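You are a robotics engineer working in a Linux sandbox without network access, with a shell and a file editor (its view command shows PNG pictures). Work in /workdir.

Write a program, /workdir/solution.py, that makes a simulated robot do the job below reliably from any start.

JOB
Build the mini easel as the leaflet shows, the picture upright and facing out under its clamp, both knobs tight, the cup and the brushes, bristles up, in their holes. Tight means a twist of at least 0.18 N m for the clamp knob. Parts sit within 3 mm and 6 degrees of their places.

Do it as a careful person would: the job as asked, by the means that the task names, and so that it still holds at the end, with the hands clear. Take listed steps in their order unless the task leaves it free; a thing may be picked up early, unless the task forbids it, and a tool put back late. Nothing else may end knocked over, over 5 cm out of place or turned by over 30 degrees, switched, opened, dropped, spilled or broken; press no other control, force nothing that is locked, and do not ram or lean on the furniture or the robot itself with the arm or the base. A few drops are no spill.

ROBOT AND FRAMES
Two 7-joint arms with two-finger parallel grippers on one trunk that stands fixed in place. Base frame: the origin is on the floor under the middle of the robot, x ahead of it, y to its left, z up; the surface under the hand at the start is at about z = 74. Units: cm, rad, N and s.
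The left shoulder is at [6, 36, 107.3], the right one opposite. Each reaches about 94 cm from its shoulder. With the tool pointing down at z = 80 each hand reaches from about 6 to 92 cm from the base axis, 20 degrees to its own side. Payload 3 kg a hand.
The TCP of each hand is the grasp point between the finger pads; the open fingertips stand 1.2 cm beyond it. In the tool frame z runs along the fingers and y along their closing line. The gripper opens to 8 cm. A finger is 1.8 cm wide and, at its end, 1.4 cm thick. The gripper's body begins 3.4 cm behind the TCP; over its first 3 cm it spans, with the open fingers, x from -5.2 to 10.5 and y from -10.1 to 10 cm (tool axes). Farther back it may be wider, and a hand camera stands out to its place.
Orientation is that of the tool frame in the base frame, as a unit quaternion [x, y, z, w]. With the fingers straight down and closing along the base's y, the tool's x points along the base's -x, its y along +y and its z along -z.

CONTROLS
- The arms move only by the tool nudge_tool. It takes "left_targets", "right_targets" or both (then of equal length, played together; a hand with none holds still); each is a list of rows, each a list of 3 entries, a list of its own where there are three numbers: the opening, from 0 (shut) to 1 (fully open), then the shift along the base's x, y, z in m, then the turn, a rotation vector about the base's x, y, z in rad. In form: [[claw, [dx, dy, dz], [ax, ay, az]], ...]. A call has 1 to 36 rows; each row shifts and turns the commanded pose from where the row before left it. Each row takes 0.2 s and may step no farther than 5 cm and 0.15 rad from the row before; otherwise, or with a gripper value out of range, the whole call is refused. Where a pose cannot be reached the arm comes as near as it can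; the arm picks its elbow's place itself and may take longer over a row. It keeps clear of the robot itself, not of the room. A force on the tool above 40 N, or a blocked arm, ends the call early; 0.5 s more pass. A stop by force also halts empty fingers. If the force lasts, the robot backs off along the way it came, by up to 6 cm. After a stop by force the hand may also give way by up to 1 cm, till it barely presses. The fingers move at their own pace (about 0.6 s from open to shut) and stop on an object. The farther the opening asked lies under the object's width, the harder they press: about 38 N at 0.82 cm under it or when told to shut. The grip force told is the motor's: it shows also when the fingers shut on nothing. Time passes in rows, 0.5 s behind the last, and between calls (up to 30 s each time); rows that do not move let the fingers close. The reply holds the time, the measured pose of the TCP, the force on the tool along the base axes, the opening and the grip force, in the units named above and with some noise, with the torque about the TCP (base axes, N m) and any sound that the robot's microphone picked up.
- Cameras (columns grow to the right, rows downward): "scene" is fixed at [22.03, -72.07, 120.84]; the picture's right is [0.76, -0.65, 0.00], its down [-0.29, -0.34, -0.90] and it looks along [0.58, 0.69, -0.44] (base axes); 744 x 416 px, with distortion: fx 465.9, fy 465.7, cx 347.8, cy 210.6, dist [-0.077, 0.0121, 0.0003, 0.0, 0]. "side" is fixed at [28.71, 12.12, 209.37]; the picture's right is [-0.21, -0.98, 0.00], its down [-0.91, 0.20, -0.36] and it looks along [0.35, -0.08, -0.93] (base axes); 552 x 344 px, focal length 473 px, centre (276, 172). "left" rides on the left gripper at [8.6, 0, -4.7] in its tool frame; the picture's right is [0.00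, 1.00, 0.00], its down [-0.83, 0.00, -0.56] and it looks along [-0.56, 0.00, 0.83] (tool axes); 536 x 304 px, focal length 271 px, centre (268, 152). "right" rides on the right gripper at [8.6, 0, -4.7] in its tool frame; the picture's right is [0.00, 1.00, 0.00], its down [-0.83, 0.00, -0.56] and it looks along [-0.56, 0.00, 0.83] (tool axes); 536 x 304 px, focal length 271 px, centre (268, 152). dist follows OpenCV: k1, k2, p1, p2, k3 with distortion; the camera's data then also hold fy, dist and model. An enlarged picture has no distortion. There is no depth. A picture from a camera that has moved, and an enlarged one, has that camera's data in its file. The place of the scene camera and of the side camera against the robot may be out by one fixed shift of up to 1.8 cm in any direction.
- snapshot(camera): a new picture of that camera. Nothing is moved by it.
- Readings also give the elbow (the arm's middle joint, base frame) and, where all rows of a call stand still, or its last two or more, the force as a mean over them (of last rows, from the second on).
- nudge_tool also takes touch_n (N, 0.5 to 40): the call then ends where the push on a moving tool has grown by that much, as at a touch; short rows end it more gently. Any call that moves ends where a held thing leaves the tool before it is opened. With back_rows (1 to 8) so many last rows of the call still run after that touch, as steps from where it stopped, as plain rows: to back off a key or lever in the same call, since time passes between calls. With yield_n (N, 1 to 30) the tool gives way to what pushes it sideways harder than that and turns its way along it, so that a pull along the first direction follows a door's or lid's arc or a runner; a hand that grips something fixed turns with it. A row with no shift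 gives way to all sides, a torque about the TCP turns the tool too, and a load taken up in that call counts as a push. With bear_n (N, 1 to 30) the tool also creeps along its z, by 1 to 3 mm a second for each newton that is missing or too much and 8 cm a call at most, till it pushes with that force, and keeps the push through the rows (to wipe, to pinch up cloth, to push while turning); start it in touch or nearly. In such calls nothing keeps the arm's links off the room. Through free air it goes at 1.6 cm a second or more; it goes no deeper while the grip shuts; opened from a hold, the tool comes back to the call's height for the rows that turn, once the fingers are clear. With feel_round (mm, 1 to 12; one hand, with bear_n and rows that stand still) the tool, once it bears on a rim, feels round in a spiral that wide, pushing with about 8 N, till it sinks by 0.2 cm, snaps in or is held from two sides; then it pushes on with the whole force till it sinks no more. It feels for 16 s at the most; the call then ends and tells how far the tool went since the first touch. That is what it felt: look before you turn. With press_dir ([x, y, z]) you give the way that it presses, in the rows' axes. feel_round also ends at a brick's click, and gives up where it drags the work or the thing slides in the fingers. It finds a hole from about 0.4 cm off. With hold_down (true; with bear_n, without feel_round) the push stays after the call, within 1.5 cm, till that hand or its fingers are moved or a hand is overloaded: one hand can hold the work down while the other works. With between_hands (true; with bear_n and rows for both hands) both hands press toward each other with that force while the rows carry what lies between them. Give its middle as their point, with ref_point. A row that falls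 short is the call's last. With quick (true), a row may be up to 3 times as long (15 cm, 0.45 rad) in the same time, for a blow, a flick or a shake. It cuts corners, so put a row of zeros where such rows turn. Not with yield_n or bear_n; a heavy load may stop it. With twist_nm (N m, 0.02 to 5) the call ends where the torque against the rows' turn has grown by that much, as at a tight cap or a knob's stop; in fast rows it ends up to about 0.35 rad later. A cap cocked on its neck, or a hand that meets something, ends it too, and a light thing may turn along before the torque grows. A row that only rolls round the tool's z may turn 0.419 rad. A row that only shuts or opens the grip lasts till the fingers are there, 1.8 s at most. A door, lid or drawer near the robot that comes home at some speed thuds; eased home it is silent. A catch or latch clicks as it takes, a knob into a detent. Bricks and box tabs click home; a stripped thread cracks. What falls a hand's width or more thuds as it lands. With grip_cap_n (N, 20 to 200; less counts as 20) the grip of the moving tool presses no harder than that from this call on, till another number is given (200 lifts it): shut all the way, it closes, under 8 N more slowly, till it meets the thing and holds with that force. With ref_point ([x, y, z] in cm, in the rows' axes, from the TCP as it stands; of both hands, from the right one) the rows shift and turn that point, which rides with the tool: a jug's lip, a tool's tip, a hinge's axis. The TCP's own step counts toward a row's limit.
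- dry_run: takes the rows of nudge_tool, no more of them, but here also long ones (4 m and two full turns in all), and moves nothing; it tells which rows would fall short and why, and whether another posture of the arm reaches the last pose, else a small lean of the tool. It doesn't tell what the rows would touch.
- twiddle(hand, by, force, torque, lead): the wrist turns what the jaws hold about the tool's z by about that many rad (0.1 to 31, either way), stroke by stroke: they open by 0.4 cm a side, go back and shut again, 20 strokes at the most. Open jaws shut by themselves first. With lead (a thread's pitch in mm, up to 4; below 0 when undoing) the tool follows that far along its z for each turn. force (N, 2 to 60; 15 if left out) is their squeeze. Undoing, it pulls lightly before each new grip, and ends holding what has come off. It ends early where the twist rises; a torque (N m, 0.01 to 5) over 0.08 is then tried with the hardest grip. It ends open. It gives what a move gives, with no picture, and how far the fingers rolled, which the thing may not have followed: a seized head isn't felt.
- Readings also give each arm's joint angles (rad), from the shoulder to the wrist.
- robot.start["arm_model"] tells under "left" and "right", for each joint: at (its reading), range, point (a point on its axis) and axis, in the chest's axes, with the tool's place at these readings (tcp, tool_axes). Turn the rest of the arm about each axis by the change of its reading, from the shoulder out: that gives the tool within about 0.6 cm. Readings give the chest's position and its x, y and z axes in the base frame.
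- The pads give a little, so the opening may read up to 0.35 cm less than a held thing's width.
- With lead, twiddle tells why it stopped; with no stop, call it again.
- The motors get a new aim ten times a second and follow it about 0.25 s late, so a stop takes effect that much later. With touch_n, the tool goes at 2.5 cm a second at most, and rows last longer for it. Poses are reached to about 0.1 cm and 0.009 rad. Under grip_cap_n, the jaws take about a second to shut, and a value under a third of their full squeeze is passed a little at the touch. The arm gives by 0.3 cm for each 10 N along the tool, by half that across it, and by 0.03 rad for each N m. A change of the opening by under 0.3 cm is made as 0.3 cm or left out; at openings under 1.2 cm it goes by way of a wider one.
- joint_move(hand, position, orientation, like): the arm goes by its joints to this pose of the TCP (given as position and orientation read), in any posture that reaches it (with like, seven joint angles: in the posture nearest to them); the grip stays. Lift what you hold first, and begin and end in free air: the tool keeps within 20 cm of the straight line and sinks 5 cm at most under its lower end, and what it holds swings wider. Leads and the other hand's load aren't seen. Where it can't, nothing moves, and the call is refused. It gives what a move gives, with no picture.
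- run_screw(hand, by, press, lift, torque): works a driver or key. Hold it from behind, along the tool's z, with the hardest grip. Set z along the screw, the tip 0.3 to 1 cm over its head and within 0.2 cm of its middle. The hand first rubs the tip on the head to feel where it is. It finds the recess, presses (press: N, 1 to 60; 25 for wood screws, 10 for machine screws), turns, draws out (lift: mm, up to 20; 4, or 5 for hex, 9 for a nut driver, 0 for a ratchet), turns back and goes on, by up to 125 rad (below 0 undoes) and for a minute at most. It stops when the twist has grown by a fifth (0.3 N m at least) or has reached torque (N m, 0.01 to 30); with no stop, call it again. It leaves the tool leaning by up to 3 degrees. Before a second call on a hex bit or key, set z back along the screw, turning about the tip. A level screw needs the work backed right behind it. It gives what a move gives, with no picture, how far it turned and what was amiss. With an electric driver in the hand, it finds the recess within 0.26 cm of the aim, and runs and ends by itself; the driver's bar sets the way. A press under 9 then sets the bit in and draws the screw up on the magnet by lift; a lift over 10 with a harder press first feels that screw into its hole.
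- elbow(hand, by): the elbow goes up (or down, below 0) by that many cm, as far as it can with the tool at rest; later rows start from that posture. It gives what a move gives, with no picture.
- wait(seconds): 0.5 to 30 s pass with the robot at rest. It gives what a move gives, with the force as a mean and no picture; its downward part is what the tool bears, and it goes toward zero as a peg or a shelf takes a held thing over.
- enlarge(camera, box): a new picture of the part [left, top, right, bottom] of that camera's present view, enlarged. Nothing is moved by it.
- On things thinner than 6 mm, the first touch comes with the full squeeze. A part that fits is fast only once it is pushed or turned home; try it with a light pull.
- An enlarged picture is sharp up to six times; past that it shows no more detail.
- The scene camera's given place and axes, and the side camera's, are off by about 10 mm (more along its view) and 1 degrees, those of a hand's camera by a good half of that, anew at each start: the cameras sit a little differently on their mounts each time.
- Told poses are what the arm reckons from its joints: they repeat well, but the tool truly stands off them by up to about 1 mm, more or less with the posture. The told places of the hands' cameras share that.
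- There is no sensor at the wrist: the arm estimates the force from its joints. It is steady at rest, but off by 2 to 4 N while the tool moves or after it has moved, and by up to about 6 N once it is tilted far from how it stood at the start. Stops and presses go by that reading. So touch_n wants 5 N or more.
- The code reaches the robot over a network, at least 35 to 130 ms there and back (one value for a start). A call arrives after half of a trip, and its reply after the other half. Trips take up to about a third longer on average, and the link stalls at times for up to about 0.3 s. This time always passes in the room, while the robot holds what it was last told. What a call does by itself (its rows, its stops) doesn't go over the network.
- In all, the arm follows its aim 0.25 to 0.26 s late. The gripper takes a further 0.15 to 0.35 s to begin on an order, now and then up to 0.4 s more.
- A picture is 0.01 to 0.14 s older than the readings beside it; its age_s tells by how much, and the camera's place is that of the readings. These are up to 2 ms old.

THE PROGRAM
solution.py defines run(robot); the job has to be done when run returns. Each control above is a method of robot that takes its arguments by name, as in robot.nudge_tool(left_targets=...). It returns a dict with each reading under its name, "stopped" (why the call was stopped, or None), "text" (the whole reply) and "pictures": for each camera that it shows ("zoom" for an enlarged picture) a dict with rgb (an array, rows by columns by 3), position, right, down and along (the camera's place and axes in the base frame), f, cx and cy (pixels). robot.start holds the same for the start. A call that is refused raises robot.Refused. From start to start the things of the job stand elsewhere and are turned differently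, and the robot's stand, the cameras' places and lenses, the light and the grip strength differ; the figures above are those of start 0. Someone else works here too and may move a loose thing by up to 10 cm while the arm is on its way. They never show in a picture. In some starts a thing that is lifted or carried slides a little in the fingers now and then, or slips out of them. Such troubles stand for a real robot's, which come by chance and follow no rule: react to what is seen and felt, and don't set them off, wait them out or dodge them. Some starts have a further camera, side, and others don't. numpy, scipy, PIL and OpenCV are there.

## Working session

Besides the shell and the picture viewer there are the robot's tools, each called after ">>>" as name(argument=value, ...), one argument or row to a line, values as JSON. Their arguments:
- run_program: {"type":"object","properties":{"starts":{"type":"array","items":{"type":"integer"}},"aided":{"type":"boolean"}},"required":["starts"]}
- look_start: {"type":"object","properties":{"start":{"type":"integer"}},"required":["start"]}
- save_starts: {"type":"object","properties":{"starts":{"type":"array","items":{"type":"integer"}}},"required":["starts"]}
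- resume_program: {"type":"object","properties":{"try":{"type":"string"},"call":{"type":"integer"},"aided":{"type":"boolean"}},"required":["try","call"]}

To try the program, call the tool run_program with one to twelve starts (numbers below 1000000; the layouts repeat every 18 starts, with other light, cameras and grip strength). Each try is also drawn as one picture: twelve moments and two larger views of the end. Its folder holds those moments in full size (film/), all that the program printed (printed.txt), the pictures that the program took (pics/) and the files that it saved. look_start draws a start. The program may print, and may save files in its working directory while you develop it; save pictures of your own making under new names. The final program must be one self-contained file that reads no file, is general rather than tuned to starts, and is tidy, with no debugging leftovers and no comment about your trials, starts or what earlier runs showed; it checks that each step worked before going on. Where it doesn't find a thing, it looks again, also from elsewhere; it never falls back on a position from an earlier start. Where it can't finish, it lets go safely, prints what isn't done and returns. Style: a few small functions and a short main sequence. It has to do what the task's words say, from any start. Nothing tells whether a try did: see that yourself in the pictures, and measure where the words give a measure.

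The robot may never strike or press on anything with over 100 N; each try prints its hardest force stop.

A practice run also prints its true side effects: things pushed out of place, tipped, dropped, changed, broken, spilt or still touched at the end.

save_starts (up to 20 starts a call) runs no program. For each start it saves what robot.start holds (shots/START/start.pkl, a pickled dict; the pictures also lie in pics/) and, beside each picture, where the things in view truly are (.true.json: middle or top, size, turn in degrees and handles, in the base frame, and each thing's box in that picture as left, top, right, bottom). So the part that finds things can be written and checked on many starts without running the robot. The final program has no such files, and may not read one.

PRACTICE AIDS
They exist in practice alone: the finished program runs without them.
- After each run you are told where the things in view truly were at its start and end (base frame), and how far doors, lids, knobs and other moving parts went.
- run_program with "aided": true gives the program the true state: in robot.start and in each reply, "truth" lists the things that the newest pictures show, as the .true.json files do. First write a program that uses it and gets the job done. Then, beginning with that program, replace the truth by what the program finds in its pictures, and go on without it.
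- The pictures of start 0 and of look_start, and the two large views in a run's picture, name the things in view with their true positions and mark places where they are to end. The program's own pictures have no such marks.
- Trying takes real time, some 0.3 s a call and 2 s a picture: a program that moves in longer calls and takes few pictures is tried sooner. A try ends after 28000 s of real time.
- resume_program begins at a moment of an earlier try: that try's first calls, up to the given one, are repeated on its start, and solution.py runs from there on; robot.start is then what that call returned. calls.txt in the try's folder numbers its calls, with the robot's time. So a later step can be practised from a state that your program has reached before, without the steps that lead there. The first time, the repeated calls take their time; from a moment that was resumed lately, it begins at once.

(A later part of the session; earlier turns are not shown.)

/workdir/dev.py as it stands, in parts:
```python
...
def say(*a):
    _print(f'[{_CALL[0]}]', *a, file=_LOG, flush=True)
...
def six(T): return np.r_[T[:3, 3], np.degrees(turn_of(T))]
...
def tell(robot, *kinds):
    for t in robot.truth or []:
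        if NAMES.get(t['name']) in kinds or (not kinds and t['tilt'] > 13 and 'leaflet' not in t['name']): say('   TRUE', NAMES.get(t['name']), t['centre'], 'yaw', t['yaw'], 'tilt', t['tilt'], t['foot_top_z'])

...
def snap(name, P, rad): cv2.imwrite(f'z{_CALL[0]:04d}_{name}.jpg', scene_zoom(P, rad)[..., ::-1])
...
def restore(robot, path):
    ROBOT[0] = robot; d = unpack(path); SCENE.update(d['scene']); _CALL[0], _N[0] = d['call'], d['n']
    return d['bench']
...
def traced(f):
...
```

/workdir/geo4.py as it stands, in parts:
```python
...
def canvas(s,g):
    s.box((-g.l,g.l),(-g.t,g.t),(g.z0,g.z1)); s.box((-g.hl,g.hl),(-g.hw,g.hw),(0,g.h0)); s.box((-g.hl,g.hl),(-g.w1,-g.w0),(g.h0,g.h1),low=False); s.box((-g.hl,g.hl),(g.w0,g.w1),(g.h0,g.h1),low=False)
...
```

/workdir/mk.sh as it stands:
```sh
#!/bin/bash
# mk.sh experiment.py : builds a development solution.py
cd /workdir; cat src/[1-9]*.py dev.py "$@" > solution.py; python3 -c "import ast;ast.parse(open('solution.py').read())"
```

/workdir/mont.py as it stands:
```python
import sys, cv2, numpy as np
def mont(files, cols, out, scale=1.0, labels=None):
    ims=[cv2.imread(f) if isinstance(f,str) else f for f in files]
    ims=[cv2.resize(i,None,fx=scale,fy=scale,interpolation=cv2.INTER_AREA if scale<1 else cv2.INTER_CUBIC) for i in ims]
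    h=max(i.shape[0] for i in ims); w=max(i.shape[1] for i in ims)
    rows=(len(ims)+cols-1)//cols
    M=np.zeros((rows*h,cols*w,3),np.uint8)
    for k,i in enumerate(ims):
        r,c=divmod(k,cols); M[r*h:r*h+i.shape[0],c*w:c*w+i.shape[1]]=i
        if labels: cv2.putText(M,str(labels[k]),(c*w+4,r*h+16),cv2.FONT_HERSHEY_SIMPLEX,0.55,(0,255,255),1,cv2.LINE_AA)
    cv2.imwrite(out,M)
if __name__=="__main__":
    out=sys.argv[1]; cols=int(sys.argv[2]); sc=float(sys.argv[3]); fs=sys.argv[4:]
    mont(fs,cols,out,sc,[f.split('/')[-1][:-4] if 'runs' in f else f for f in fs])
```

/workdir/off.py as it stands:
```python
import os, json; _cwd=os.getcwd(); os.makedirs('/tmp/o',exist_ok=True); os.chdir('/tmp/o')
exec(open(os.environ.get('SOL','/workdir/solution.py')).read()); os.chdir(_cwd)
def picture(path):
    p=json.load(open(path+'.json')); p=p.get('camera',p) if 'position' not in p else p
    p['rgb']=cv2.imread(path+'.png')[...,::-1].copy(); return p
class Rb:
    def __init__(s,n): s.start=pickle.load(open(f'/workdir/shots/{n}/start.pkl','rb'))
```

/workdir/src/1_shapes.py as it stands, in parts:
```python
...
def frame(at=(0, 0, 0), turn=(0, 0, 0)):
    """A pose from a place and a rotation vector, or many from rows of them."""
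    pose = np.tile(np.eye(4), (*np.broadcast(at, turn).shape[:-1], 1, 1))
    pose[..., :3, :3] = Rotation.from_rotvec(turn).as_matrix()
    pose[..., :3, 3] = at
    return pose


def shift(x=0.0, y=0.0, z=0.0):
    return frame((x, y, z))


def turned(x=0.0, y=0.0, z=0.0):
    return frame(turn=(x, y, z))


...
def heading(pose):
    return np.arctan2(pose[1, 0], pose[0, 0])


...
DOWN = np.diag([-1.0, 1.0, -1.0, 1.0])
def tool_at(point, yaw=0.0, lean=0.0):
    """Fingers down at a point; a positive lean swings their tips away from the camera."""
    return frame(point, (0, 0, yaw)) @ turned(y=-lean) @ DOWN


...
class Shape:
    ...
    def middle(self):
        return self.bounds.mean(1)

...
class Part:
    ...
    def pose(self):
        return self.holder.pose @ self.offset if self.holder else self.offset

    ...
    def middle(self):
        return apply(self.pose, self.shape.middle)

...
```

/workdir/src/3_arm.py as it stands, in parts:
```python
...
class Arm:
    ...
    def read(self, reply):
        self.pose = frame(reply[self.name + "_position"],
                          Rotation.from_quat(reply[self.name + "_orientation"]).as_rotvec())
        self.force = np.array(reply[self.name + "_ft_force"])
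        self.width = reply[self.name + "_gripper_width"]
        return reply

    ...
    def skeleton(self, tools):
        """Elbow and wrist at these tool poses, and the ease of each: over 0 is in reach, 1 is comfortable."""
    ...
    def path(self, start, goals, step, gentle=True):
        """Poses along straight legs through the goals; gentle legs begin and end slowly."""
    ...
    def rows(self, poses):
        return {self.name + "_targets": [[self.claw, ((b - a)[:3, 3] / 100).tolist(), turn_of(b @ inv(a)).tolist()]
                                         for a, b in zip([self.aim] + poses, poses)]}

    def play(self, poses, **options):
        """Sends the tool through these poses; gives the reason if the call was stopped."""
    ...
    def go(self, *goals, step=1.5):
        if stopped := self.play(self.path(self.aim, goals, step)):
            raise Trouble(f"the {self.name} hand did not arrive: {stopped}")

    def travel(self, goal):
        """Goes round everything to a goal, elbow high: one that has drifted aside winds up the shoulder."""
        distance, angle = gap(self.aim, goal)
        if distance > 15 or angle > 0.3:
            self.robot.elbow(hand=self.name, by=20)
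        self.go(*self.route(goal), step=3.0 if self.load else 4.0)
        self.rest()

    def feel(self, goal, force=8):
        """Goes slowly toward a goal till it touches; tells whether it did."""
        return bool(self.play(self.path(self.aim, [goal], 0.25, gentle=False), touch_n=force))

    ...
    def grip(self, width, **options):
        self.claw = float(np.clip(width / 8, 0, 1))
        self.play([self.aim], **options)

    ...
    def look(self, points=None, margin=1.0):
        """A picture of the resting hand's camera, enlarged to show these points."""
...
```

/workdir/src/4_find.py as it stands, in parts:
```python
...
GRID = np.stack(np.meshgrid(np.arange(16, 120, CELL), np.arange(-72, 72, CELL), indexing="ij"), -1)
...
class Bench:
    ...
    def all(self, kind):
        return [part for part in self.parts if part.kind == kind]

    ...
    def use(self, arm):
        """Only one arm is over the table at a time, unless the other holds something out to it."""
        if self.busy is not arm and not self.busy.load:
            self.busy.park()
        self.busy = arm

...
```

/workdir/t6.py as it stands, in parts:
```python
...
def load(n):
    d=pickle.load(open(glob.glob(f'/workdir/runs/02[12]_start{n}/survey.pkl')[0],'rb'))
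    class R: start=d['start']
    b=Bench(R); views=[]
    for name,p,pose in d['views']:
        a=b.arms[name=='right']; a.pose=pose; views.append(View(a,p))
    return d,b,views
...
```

View /workdir/view/a.png

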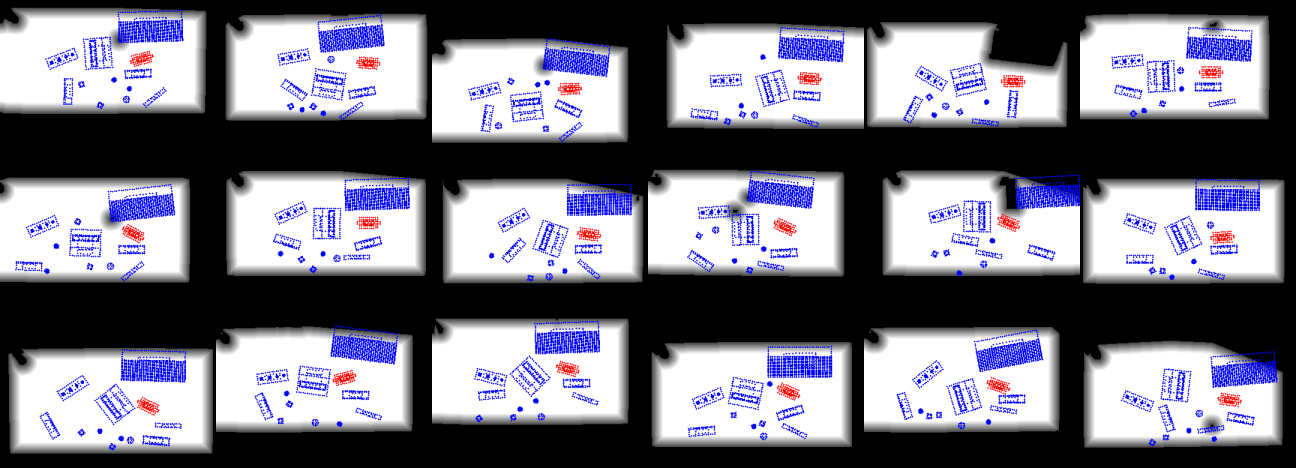

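```bash
cd /workdir && cat > x19.py <<'E'

def flat(part):
    """frame on the table at the middle of a lying canvas, x along its long side"""
    return frame((*part.middle[:2], part.middle[2] - 0.8), (0, 0, heading(part.pose)))
def run(robot):
    b = restore(robot, '/workdir/runs/044_start4/canvas.pkl')
    part = b.all('canvas')[0]; arm = b.arms[1]; b.use(arm)
    F = flat(part); P = GRID[b.bare > 0]; edge = P[abs(P[:, 1] + 55) < 4, 0].min() - 1.2; say(six(F), 'edge', edge)
    g = tool_at((0, 0, 2.8), pi / 2); t = F @ g
    arm.grip(7); arm.travel(t @ shift(z=-8)); arm.go(t @ shift(z=-1.5)); say(arm.feel(t @ shift(z=1)), arm.pose[:3, 3], arm.force)
    g = inv(F) @ arm.aim
    for goal in (frame((54, -56, F[2, 3]), (0, 0, -pi / 2)), frame((edge + 2.3, -57, F[2, 3]), (0, 0, -pi / 2))):
        say(arm.play(arm.path(arm.aim, [goal @ g], 0.6), bear_n=8), arm.pose[:3, 3], arm.force); arm.look(); tell(robot, 'canvas')
    arm.go(arm.aim @ shift(z=-10)); arm.grip(8); snap('edge', goal[:3, 3], 20); v = arm.look(); cv2.imwrite('edge.jpg', v.rgb[..., ::-1]); tell(robot, 'canvas')
    for x in (24, 34, 44):
        for y in (-60, -48, -36, -20):
            out = []
            for pitch, side in product((0.78, 1.57), (1, -1)):
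                T = frame((x, y, 77), (0, -pitch, 0)) @ turned(z=side * pi / 2) @ DOWN
                r = robot._r.dry_run(**arm.rows(arm.path(arm.aim, [shift(z=15) @ T, T], 20, gentle=False)[:36]))
                out.append(('ok' if 'every row is in reach' in r['text'] else 'NO') + ' %.1f' % arm.skeleton(T[None])[2][0])
            say(x, y, out)
run = traced(run)
E
./mk.sh x19.py
```

```text
(no output)
```

>>> resume_program(
  try="runs/044_start4",
  call=545,
  aided=true,
)

```text
start 4: the program ran to its end; ended at 942 s after 63 calls; force stops 0; side effects: none; picture: runs/046_start4/film.png
truly, at the start (base frame, cm): easel base middle [66.8, 2.5, 76.7], turned 103.0 degrees; easel post middle [71.4, 32.6, 85.7], turned -121.0 degrees; spacer block middle [45.3, 7.3, 75.1], turned 28.0 degrees; stubby brush middle [66.0, 23.5, 81.1], turned -121.0 degrees; easel post middle [68.6, 27.8, 85.7], turned -121.0 degrees; spacer block middle [55.5, 28.5, 75.1], turned 43.0 degrees; stubby brush middle [63.7, 19.7, 81.1], turned -121.0 degrees; canvas ledge middle [47.0, 39.5, 74.9], turned 153.0 degrees; posy canvas middle [65.8, -28.1, 80.1], turned -92.0 degrees; canvas clamp middle [50.6, -27.6, 74.8], turned -5.0 degrees; top rail middle [38.7, -8.8, 74.6], turned 83.0 degrees; dipping cup middle [49.3, 17.5, 76.4], turned -116.0 degrees; clamp knob middle [51.9, -10.3, 74.9], turned 95.0 degrees; clamp knob middle [43.5, 25.4, 74.9], turned -54.0 degrees; canvas holder middle [65.8, -28.1, 75.3], turned -92.0 degrees; parts holder middle [67.6, 26.1, 75.5], turned -121.0 degrees
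truly, at the end (base frame, cm): easel base middle [58.0, -4.0, 76.7], turned -90.0 degrees; easel post middle [62.7, -10.0, 86.8], turned 0.0 degrees; stubby brush middle [66.0, 23.5, 81.1], turned -121.0 degrees; easel post middle [62.8, 2.0, 86.8], turned 180.0 degrees; spacer block middle [61.6, 2.0, 80.2], turned 90.0 degrees; stubby brush middle [63.7, 19.7, 81.1], turned -121.0 degrees; canvas ledge middle [61.0, -4.0, 82.4], turned -90.0 degrees; posy canvas middle [42.7, -51.4, 74.8], turned -107.0 degrees; canvas clamp middle [50.6, -27.6, 74.8], turned -5.0 degrees; top rail middle [38.7, -8.8, 74.6], turned 83.0 degrees; dipping cup middle [49.3, 17.5, 76.4], turned -116.0 degrees; clamp knob middle [37.3, -46.2, 75.2], turned 96.0 degrees; clamp knob middle [43.5, 25.4, 74.9], turned -54.0 degrees; canvas holder middle [65.8, -28.1, 75.3], turned -92.0 degrees
```

```bash
cd /workdir && cut -c1-200 runs/046_start4/log.txt; python3 mont.py view/a.png 2 0.8 runs/046_start4/edge.jpg $(ls runs/046_start4/film/* | tail -1)
```

```text
[545] [ 52.32 -42.43  74.04   0.     0.   -77.57] edge 33.99999999999993
[551] True [ 52.34 -42.36  76.88] [ 0.5 -0.7  2. ]
[552] None [ 53.97 -55.87  76.85] [1.4 0.7 6.6]
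[553]    TRUE canvas [54.1, -49.7, 74.8] yaw -85.0 tilt 90 [74.0, 75.6]
[555] None [ 36.33 -56.85  76.84] [ 2.9 -0.9  6.8]
[556]    TRUE canvas [42.7, -51.4, 74.8] yaw -107.0 tilt 90 [74.0, 75.6]
[560]    TRUE canvas [42.7, -51.4, 74.8] yaw -107.0 tilt 90 [74.0, 75.6]
[560] 24 -60 ['NO -0.3', 'NO 0.5', 'NO 0.1', 'NO 0.2']
[560] 24 -48 ['NO -0.4', 'NO -0.1', 'NO -0.1', 'NO -0.1']
[560] 24 -36 ['NO 0.4', 'NO 0.4', 'NO 0.4', 'NO 0.4']
[560] 24 -20 ['NO 0.1', 'NO 0.1', 'NO -0.0', 'NO -0.0']
[560] 34 -60 ['ok -0.9', 'ok 0.3', 'NO 0.1', 'ok 0.3']
[560] 34 -48 ['NO -0.7', 'ok -0.0', 'NO -0.0', 'NO 0.1']
[560] 34 -36 ['NO -0.5', 'NO -0.5', 'NO -0.1', 'NO -0.1']
[560] 34 -20 ['NO 0.1', 'NO 0.1', 'NO 0.1', 'NO 0.1']
[560] 44 -60 ['ok -0.8', 'ok 0.2', 'NO 0.1', 'ok 0.4']
[560] 44 -48 ['ok -0.1', 'ok -0.1', 'NO 0.1', 'ok 0.4']
[560] 44 -36 ['NO -0.5', 'NO -0.5', 'NO -0.3', 'NO -0.3']
[560] 44 -20 ['ok 0.0', 'ok 0.0', 'NO 0.4', 'NO 0.4']
```

```bash
cd /workdir; cat t6.py | head -20; cat > /tmp/t.py <<'E'
__name__='x'; exec(open('t6.py').read())
ims=[]
for n in (18,20,21,23,24,28,31,32,34):
    d,b,views=load(n); v=[v for v in views if v.arm.name=='right']; ims.append(np.vstack([v[0].rgb,v[1].rgb])[:,250:,::-1])
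cv2.imwrite('view/a.png',cv2.resize(np.hstack(ims),None,fx=.52,fy=.52,interpolation=cv2.INTER_AREA))
E
python3 /tmp/t.py; python3 mont.py view/b.png 4 0.6 $(ls shots/{1,2,3,4,5,6,7,8,9,10,11,12}/pics/*side.png 2>/dev/null | head -4)
```

```text
exec(open('off.py').read())
import glob,time
def load(n):
    d=pickle.load(open(glob.glob(f'/workdir/runs/02[12]_start{n}/survey.pkl')[0],'rb'))
    class R: start=d['start']
    b=Bench(R); views=[]
    for name,p,pose in d['views']:
        a=b.arms[name=='right']; a.pose=pose; views.append(View(a,p))
    return d,b,views
if __name__=='__main__':
  _ref=Survey.refine; LOG={}
  def ref(s,part,*a):
      r=_ref(s,part,*a); LOG.setdefault(id(part),[]).append(r[1]); return r
  Survey.refine=ref
  for n in map(int,sys.argv[1:]):
    d,b,views=load(n); T=true_poses(d['truth']); T['leaflet']=[p@shift(y=-9.65) for p in T['leaflet']]; t0=time.time(); LOG.clear()
    b.find_all(views); miss=b.missing; out=[]
    for p in b.parts:
        if p.kind in ('post','brush'): continue
        tr=min(T[p.kind],key=lambda q:gap(q,p.pose)[0]); sym=HOLDS[p.kind][2] if p.kind in HOLDS else 1
```

View /workdir/view/a.png

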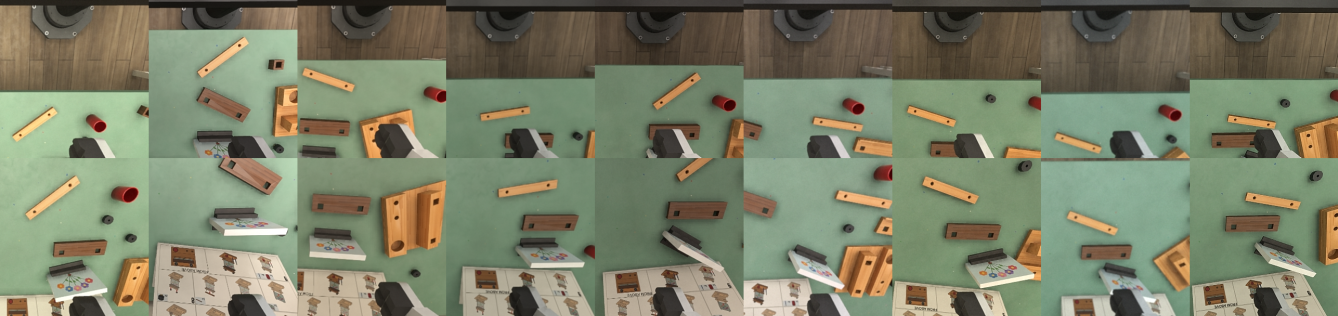

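View /workdir/view/b.png

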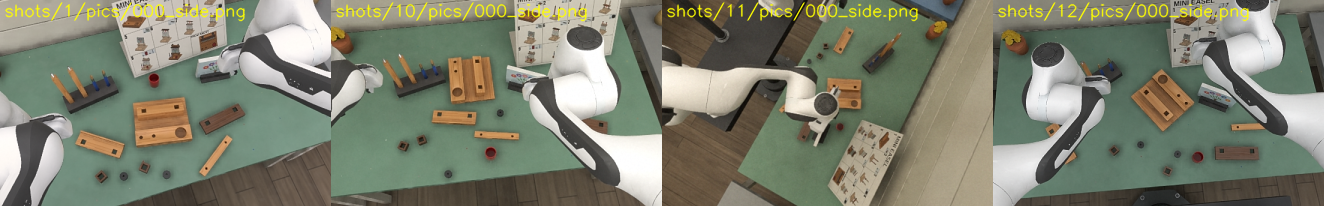

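```bash
cd /workdir; ls; wc -l src/*.py dev.py; cat mk.sh
```

```text
brief.sh
dev.py
e1.py
e2.py
e3.py
e4.py
ed.py
geo1.py
geo2.py
geo3.py
geo4.py
he.pkl
lib0.py
mk.sh
mont.py
off.py
pics
runs
shots
showlog.py
solution.py
src
src_old
src_old2
src_old3
start0
t1.py
t10.py
t11.py
t12.py
t13.py
t2.py
t3.py
t4.py
t5.py
t6.py
t7.py
t8.py
t9.py
view
vis0.py
x0.py
x1.py
x10.py
x11.py
x12.py
x13.py
x14.py
x15.py
x16.py
x17.py
x18.py
x19.py
x2.py
x3.py
x4.py
x5.py
x6.py
x7.py
x8.py
  280 src/1_shapes.py
  142 src/2_vision.py
  208 src/3_arm.py
  272 src/4_find.py
  225 src/5_plan.py
  210 src/6_measure.py
  297 src/7_job.py
  125 dev.py
 1759 total
#!/bin/bash
# mk.sh experiment.py : builds a development solution.py
cd /workdir; cat src/[1-9]*.py dev.py "$@" > solution.py; python3 -c "import ast;ast.parse(open('solution.py').read())"
```

```bash
cd /workdir; cat src/1_*.py src/2_*.py
```

```text
"""Builds the mini easel with two arms and their hand cameras.

Lengths are in cm, poses are 4 x 4 matrices in the robot's base frame. Every part has an
edge model that is fitted to the pictures: on the table, in the fingers and in its seat.
"""
from collections import namedtuple
from contextlib import suppress
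from functools import cache
from itertools import islice, product

import cv2
import numpy as np
from numpy import pi
from numpy.linalg import inv, norm
from scipy.ndimage import map_coordinates
from scipy.spatial.transform import Rotation


class Trouble(Exception):
    """A step did not work."""


# ---------------------------------------------------------------- frames

def frame(at=(0, 0, 0), turn=(0, 0, 0)):
    """A pose from a place and a rotation vector, or many from rows of them."""
    pose = np.tile(np.eye(4), (*np.broadcast(at, turn).shape[:-1], 1, 1))
    pose[..., :3, :3] = Rotation.from_rotvec(turn).as_matrix()
    pose[..., :3, 3] = at
    return pose


def shift(x=0.0, y=0.0, z=0.0):
    return frame((x, y, z))


def turned(x=0.0, y=0.0, z=0.0):
    return frame(turn=(x, y, z))


def apply(pose, points):
    return np.asarray(points, float) @ pose[:3, :3].T + pose[:3, 3]


def apply_each(poses, points):
    return points @ poses[:, :3, :3].swapaxes(1, 2) + poses[:, None, :3, 3]


def turn_of(pose):
    return Rotation.from_matrix(pose[:3, :3]).as_rotvec()


def unit(vectors):
    return vectors / (norm(vectors, axis=-1, keepdims=True) + 1e-12)


def dot(a, b):
    return (a * b).sum(-1, keepdims=True)


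def heading(pose):
    return np.arctan2(pose[1, 0], pose[0, 0])


def tilt(pose):
    return np.arccos(np.clip(pose[2, 2], -1, 1))


def wrap(angle):
    return (angle + pi) % (2 * pi) - pi


def gap(a, b):
    """Distance and angle between two poses."""
    return norm(a[:3, 3] - b[:3, 3]), norm(turn_of(inv(a) @ b))


def box_distance(local, box):
    box = np.array(box, "f4")
    return np.sqrt(sum(np.maximum(abs(local[..., i] - box[i].mean()) - np.ptp(box[i]) / 2, 0) ** 2
                       for i in range(3)).min(-1))


DOWN = np.diag([-1.0, 1.0, -1.0, 1.0])


def tool_at(point, yaw=0.0, lean=0.0):
    """Fingers down at a point; a positive lean swings their tips away from the camera."""
    return frame(point, (0, 0, yaw)) @ turned(y=-lean) @ DOWN


# ---------------------------------------------------------------- the parts

class Shape:
    """Points on a part's edges (for the pictures), its convex solids, and points on its skin."""

    def __init__(self, spacing=0.25):
        self.spacing = spacing
        self.edge, self.way, self.skin = np.zeros((3, 0, 3))
        self.solids, self.corners, self.tubes = [], [], []

    def line(self, a, b):
        a, b = np.asarray(a, float), np.asarray(b, float)
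        count = int(np.clip(norm(b - a) / self.spacing, 2, 36))
        self.edge = np.vstack([self.edge, np.linspace(a, b, count + 2)[1:-1]])
        self.way = np.vstack([self.way, np.tile((b - a) / norm(b - a), (count, 1))])

    def loop(self, corners):
        for a, b in zip(corners, np.roll(corners, -1, 0)):
            self.line(a, b)
        return self

    def square(self, middle, width, pose=np.eye(4)):
        return self.loop(apply(pose, np.c_[polygon(4, width / 2 ** 0.5, pi / 4), np.zeros(4)] + middle))

    def ring(self, middle, radius):
        spokes = np.pad(polygon(int(np.clip(50 * radius, 16, 48)), 1.0), ((0, 0), (0, 1)))
        self.edge = np.vstack([self.edge, middle + radius * spokes])
        self.way = np.vstack([self.way, np.cross([0, 0, 1], spokes)])
        return self

    def prism(self, outline, z, pose=np.eye(4), edges="low top side"):
        low, top = (apply(pose, np.c_[outline, np.full(len(outline), h)]) for h in z)
        for name, corners in (("low", low), ("top", top)):
            if name in edges:
                self.loop(corners)
        if "side" in edges:
            for a, b in zip(low, top):
                self.line(a, b)
        up, after = pose[:3, 2], np.roll(low, -1, 0)
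        out = np.cross(after - low, up)
        out /= norm(out, axis=1)[:, None]
        self.solids.append((np.vstack([out, up, -up]), np.r_[(out * low).sum(1), up @ top[0], -up @ low[0]]))
        self.corners.append(np.vstack([low, top]))
        rim = np.vstack([np.linspace(a, b, int(norm(b - a) / 1.5) + 1, endpoint=False) for a, b in zip(low, after)])
        levels = np.linspace(0, z[1] - z[0], int((z[1] - z[0]) / 1.5) + 2)
        lid = top.mean(0) + (rim[::3] - low.mean(0)) / 2
        self.skin = np.vstack([self.skin, lid] + [rim + h * up for h in levels])
        return self

    def box(self, x, y, z, pose=np.eye(4), edges="low top side"):
        return self.prism([(x[1], y[1]), (x[0], y[1]), (x[0], y[0]), (x[1], y[0])], z, pose, edges)

    def tube(self, radius, z):
        self.tubes.append((radius, z))
        return self.prism(polygon(12, radius), z, edges="")

    @property
    def bounds(self):
        return np.c_[self.skin.min(0), self.skin.max(0)]

    @property
    def middle(self):
        return self.bounds.mean(1)

    @property
    def core(self):
        """Points a little under the skin."""
        return self.skin - np.clip(self.skin - self.middle, -0.3, 0.3)

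    def holds(self, points):
        return np.any([(points @ normals.T < offsets).all(1) for normals, offsets in self.solids], axis=0)

    def outline(self, eye):
        """Edge points and their directions as seen from eye, with the flanks of round pieces."""
        points, ways = [self.edge], [self.way]
        for (radius, z), side in product(self.tubes, (1, -1)):
            angle = np.arctan2(eye[1], eye[0]) + side * np.arccos(min(0.99, radius / (norm(eye[:2]) + 1e-9)))
            heights = np.linspace(z[0], z[1], int((z[1] - z[0]) / self.spacing) + 2)[1:-1]
            points.append(np.c_[np.tile(polygon(1, radius, angle), (len(heights), 1)), heights])
            ways.append(np.tile([0.0, 0.0, 1.0], (len(heights), 1)))
        return np.vstack(points), np.vstack(ways)

    def hides(self, points, eye, swell=-0.03):
        hidden = np.zeros(len(points), bool)
        for normals, offsets in self.solids:
            slope = (eye - points) @ normals.T + 1e-12
            meets = (offsets + swell - points @ normals.T) / slope
            hidden |= np.where(slope < 0, meets, 0).max(1) < np.where(slope > 0, meets, 1).min(1)
        return hidden


def polygon(corners, radius, start=0.0):
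    angles = start + np.arange(corners) * 2 * pi / corners
    return radius * np.c_[np.cos(angles), np.sin(angles)]


def both(half):
    return -half, half


# Each part's origin is the middle of its underside; x runs along it and y toward its back.
BLOCK = frame((0, 3.365, 5.11), (-np.radians(10), 0, 0))   # top of the base's leaning socket block
RISER = BLOCK @ shift(z=-3.6)                               # midway between the posts' feet
TRAY = 3.35
CUP_HOLE = shift(6.2, -5.96, TRAY)
BRUSH_HOLES = shift(-8.0, -5.96, TRAY), shift(-3.5, -5.96, TRAY)
POST_X = -6.0, 6.0
POST_WOOD, POST_TIP = 20.7, 22.62
LEDGE_HOLES, CLAMP_HOLES = 1.0, 0.85
# The gripper's body and camera in the tool frame.
HAND = [(both(2.0), both(10.2), (-6, -3.4)), (both(2.7), both(10.4), (-11, -6)), (both(4.6), both(10.2), (-15, -11)),
        ((-5.2, 0), both(1.6), (-8.6, -4.2)), ((7.3, 11.3), both(1.5), (-8.4, -4.0)), ((2, 9), both(0.6), (-10.2, -6.6))]


def make_shapes():
    base = Shape(0.3).box(both(10), both(8.75), (0.3, 1.3))
    base.box(both(10), (-8.75, -3.27), (1.3, TRAY), edges="top side")
    base.box(both(8.5), both(1.7), (-3.5, 0), BLOCK, edges="top side").ring(CUP_HOLE[:3, 3], 2.06)
    ledge = Shape().box(both(8.5), both(2.6), (0, 1.2)).box(both(8.5), (-2.6, -2.02), (1.2, 1.88), edges="top side")
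    clamp = Shape().box(both(8.5), both(2.55), (0.5, 1.7))
    for lip in ((-2.55, -2.05), (2.05, 2.55)):
        clamp.box(both(8.5), lip, (0, 0.5), edges="low side")
    rail = Shape().box(both(8.5), both(1.2), (0, 1.2))
    for x, hole in zip(POST_X, BRUSH_HOLES):
        base.square((x, 0, -0.02), 1.63, BLOCK).ring(hole[:3, 3], 0.63)
        ledge.square((x, LEDGE_HOLES, 1.18), 1.69).square((x, LEDGE_HOLES, 0.02), 1.8)
        clamp.square((x, CLAMP_HOLES, 1.68), 1.69).square((x, CLAMP_HOLES, 0.52), 1.8)
        rail.ring((x, 0, 1.2), 0.53).ring((x, 0, 0), 0.53)
    post = Shape(0.12).box(both(0.8), both(0.8), (0.2, 20.1), edges="low side").square((0, 0, POST_WOOD), 1.24)
    for x, y in product((-1, 1), repeat=2):
        post.line((0.8 * x, 0.8 * y, 20.1), (0.62 * x, 0.62 * y, POST_WOOD))
    post.box(both(0.6), both(0.6), (20.1, POST_WOOD), edges="").tube(0.29, (POST_WOOD, POST_TIP - 0.1))
    post.ring((0, 0, POST_WOOD), 0.29).ring((0, 0, POST_TIP), 0.19)
    stand = Shape().box(both(6), both(3.5), (0, 0.6))
    for wall in ((-2.1, -0.9), (0.9, 2.1)):
        stand.box(both(6), wall, (0.6, 2.6), edges="top side")
    knob = Shape(0.15).prism(polygon(10, 1.4), (0.6, 1.9), edges="low top").tube(0.8, (0, 0.6))
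    knob.ring((0, 0, 1.9), 0.33).ring((0, 0, 0), 0.33).ring((0, 0, 0), 0.8)
    hand = Shape().tube(4.7, (-26, -15)).box(both(0.95), both(4.5), (-3.4, 1.2))
    for box in HAND:
        hand.box(*box)
    return dict(
        base=base, ledge=ledge, clamp=clamp, rail=rail, post=post, stand=stand, knob=knob, hand=hand,
        spacer=Shape(0.15).box(both(1.5), both(1.5), (0, 2.2)).square((0, 0, 2.18), 1.8).square((0, 0, 0.02), 1.8),
        cup=Shape(0.15).tube(2.0, (0, 4.8)).ring((0, 0, 4.8), 2.0).ring((0, 0, 4.8), 1.79).ring((0, 0, 0.1), 2.0),
        brush=Shape(0.2).tube(0.6, (0.4, 7.0)).tube(0.5, (9.45, 11.0)).ring((0, 0, 9.45), 0.5)
        .prism(polygon(8, 0.5), (7.0, 13.5), edges=""),
        canvas=Shape().box(both(7.5), both(0.8), (0, 11)),
        rack=Shape(0.3).box(both(10), both(3.5), (0, 3)),
        leaflet=Shape(1.0).box(both(21), (0, 0.1), (0, 29.7), turned(x=-0.47)).box(both(21), (3, 20), (0, 1), edges=""))


SHAPES = make_shapes()
NOWHERE = shift(x=-1000)


class Part:
    """A thing on the table. It rides with its holder: another part, a hand or nothing."""

    def __init__(self, kind, pose=NOWHERE, seat=None):
        self.kind, self.shape, self.seat = kind, SHAPES[kind], seat
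        self.holder, self.offset, self.last = None, pose, pose
        self.home = pose, None

    def put(self, pose, holder=None):
        """Notes where the part is now; one that is lost remembers where it last was."""
        if self.offset is not NOWHERE:
            self.last = self.pose
        self.holder, self.offset = holder, inv(holder.pose) @ pose if holder else pose

    @property
    def pose(self):
        return self.holder.pose @ self.offset if self.holder else self.offset

    @property
    def skin(self):
        return apply(self.pose, self.shape.skin)

    @property
    def middle(self):
        return apply(self.pose, self.shape.middle)

    @property
    def fallen(self):
        return tilt(self.pose) > 0.3

    def distance(self, points):
        """How near these points come to the box around the part."""
        return box_distance(apply(inv(self.pose), points), self.shape.bounds)


# ---------------------------------------------------------------- fitting shapes to pictures

SHIFTS = np.array([step for step in product(range(-6, 7), repeat=2) if norm(step) <= 6]) / 6


def camera_pose(picture):
    axes = np.array([picture["right"], picture["down"], picture["along"]]).T
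    return frame(picture["position"], Rotation.from_matrix(axes).as_rotvec())


def framed(camera, lens, points):
    focal, centre, size = lens
    seen = apply(inv(camera), points)
    pixels = focal * seen[:, :2] / np.maximum(seen[:, 2:], 1e-3) + centre
    return (seen[:, 2] > 1) & (pixels > 3).all(1) & (pixels < size - 4).all(1)


def outlines(parts):
    return [(part.shape, part.pose) for part in parts]


def hidden(points, camera, blockers, swell=-0.03):
    behind = np.zeros(len(points), bool)
    for shape, pose in blockers:
        behind |= shape.hides(apply(inv(pose), points), apply(inv(pose), camera[:3, 3]), swell)
    return behind


class View:
    """A picture of a hand's camera with the tool's pose at that moment."""

    def __init__(self, arm, picture):
        self.arm, self.rgb, self.focal = arm, picture["rgb"], picture["f"]
        self.centre = np.array([picture["cx"], picture["cy"]]) - 0.5
        self.tool = camera_pose(picture) @ inv(arm.told_mount)
        self.tool[:3, 3] = arm.pose[:3, 3]
        self.fingers = finger_shape(arm.width)
        self.image = cv2.GaussianBlur(np.sqrt(self.rgb.astype("f4") / 255), (0, 0), 0.7)

    @property
    def camera(self):
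        return self.tool @ self.arm.mount

    def pixels(self, seen):
        return self.focal * seen[..., :2] / np.maximum(seen[..., 2:], 1e-3) + self.centre

    def sample(self, image, pixels):
        pixels = pixels.astype("f4")
        return cv2.remap(image, pixels[..., 0], pixels[..., 1], cv2.INTER_LINEAR, borderMode=cv2.BORDER_REPLICATE)

    def shows(self, points, blockers=()):
        """Which of these points lie in the picture with nothing known in front of them."""
        free = framed(self.camera, (self.focal, self.centre, np.array(self.rgb.shape[1::-1])), points)
        free[free] = ~hidden(points[free], self.camera, [(self.fingers, self.tool), *blockers])
        return free

    def nearest_edges(self, pixels, normals, reach):
        """Offset along each normal to a colour edge within reach, and that edge's strength.

        The points first vote for a common shift, so that they don't each take the edge next to theirs.
        """
        steps = np.arange(-np.ceil(reach) - 2, np.ceil(reach) + 2.1, 0.5)
        lines = pixels[:, None] + steps[:, None] * normals[:, None]
        along = normals[:, None, ::-1] * (1, -1)
        profile = sum(self.sample(self.image, lines + k * along) for k in (-2, 0, 2)) / 3
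        slope, steps = norm(profile[:, 4:] - profile[:, :-4], axis=2), steps[3:-3]
        before, here, after = slope[:, :-2], slope[:, 1:-1], slope[:, 2:]
        rows, offsets = np.arange(len(pixels)), reach * SHIFTS @ normals.T
        support = cv2.dilate(np.sqrt(here), np.ones((1, 1 + 2 * int(reach / 5))))
        votes = support[rows, np.clip(2 * (offsets - steps[0]) + 0.5, 0, len(steps) - 1).astype(int)].sum(1)
        common = offsets[np.argmax(votes * (1 - 0.05 * norm(SHIFTS, axis=1)))]
        merit = np.sqrt(here) * np.exp(-2 * ((steps - common[:, None]) / reach) ** 2) * ((here >= after) & (here > before))
        best = rows, merit.argmax(1)
        fine = 0.25 * (before - after)[best] / np.minimum((before - 2 * here + after)[best], -1e-9)
        return steps[best[1]] + np.clip(fine, -0.5, 0.5), here[best] * (merit[best] > 0)


def finger_shape(width):
    fingers = Shape()
    for y in ((width / 2 + 0.1, width / 2 + 2.1), (-width / 2 - 2.1, -width / 2 - 0.1)):
        fingers.box(both(1.1), y, (-3.4, 1.35), edges="")
    return fingers


def match_edges(view, shape, pose, reach, blockers):
    """For the visible edge points: place, the direction in space that the picture measures, miss and weight."""
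    camera = view.camera
    points, ways = shape.outline(apply(inv(pose), camera[:3, 3]))
    points, ways = apply(pose, points), ways @ pose[:3, :3].T
    free = view.shows(points, [(shape, pose), *blockers])
    if free.sum() < 4:
        return None
    points, ways = points[free], ways[free]
    seen = apply(inv(camera), points)
    pixels = view.pixels(seen)
    along = view.pixels(apply(inv(camera), points + 0.01 * ways)) - pixels
    normals = along[:, ::-1] * (-1, 1) / (norm(along, axis=1)[:, None] + 1e-9)
    window = max(2.0, reach * view.focal / np.median(seen[:, 2]))
    miss, strength = view.nearest_edges(pixels, normals, window)
    slope = view.focal / seen[:, 2:] * np.c_[normals, -(normals * seen[:, :2]).sum(1) / seen[:, 2]]
    unit = window / 3
    return points, slope @ camera[:3, :3].T / unit, miss / unit, np.clip((strength - 0.015) / 0.05, 0, 1)


def levers(points, slopes, pivot):
    """How the measured misses change when the points shift and turn with the pivot frame."""
    local = slopes @ pivot[:3, :3]
    return np.c_[local, np.cross(apply(inv(pivot), points), local)]


FLAT = (1, 1, 0, 0, 0, 0.3)                         # freedom of a part that lies on the table
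MOUNT_PLAY = (1, 1, 1, 0.02, 0.02, 0.02)


def fit(shape, pose, views, play=FLAT, reach=0.6, pivot=None, blockers=(), calibrate=False):
    """Moves pose till the shape's edges lie on those in the views; gives it with the match of each edge point.

    play is the doubt in the three shifts and turns of the pivot frame. With calibrate, the
    camera's seat on its hand is fitted as well.
    """
    pivot = pose if pivot is None else pivot
    stiffness = 1 / (np.r_[play, np.multiply(MOUNT_PLAY, calibrate)] + 1e-6) ** 2
    total = np.zeros(12)
    for window in np.geomspace(reach, 0.06, 8):
        found = [(v, match_edges(v, shape, pose, window, blockers)) for v in views]
        found = [(np.c_[levers(*m[:2], pivot), -levers(*m[:2], v.camera)], m[2], m[3]) for v, m in found if m]
        if not found:
            return pose, np.zeros(1)
        jacobian, miss, weight = (np.concatenate(column) for column in zip(*found))
        step = np.zeros(12)
        for _ in range(8):
            trust = 0.1 * weight / (1 + (miss - jacobian @ step) ** 2) ** 2
            step = np.linalg.solve(jacobian.T @ (jacobian * trust[:, None]) + np.diag(stiffness),
                                   jacobian.T @ (trust * miss) - stiffness * total)
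        total += step
        moved = pivot @ frame(step[:3], step[3:6])
        pose, pivot = moved @ inv(pivot) @ pose, moved
        if calibrate:
            views[0].arm.mount = views[0].arm.mount @ frame(step[6:9], step[9:])
    return pose, weight * (abs(miss - jacobian @ step) < 2)
```

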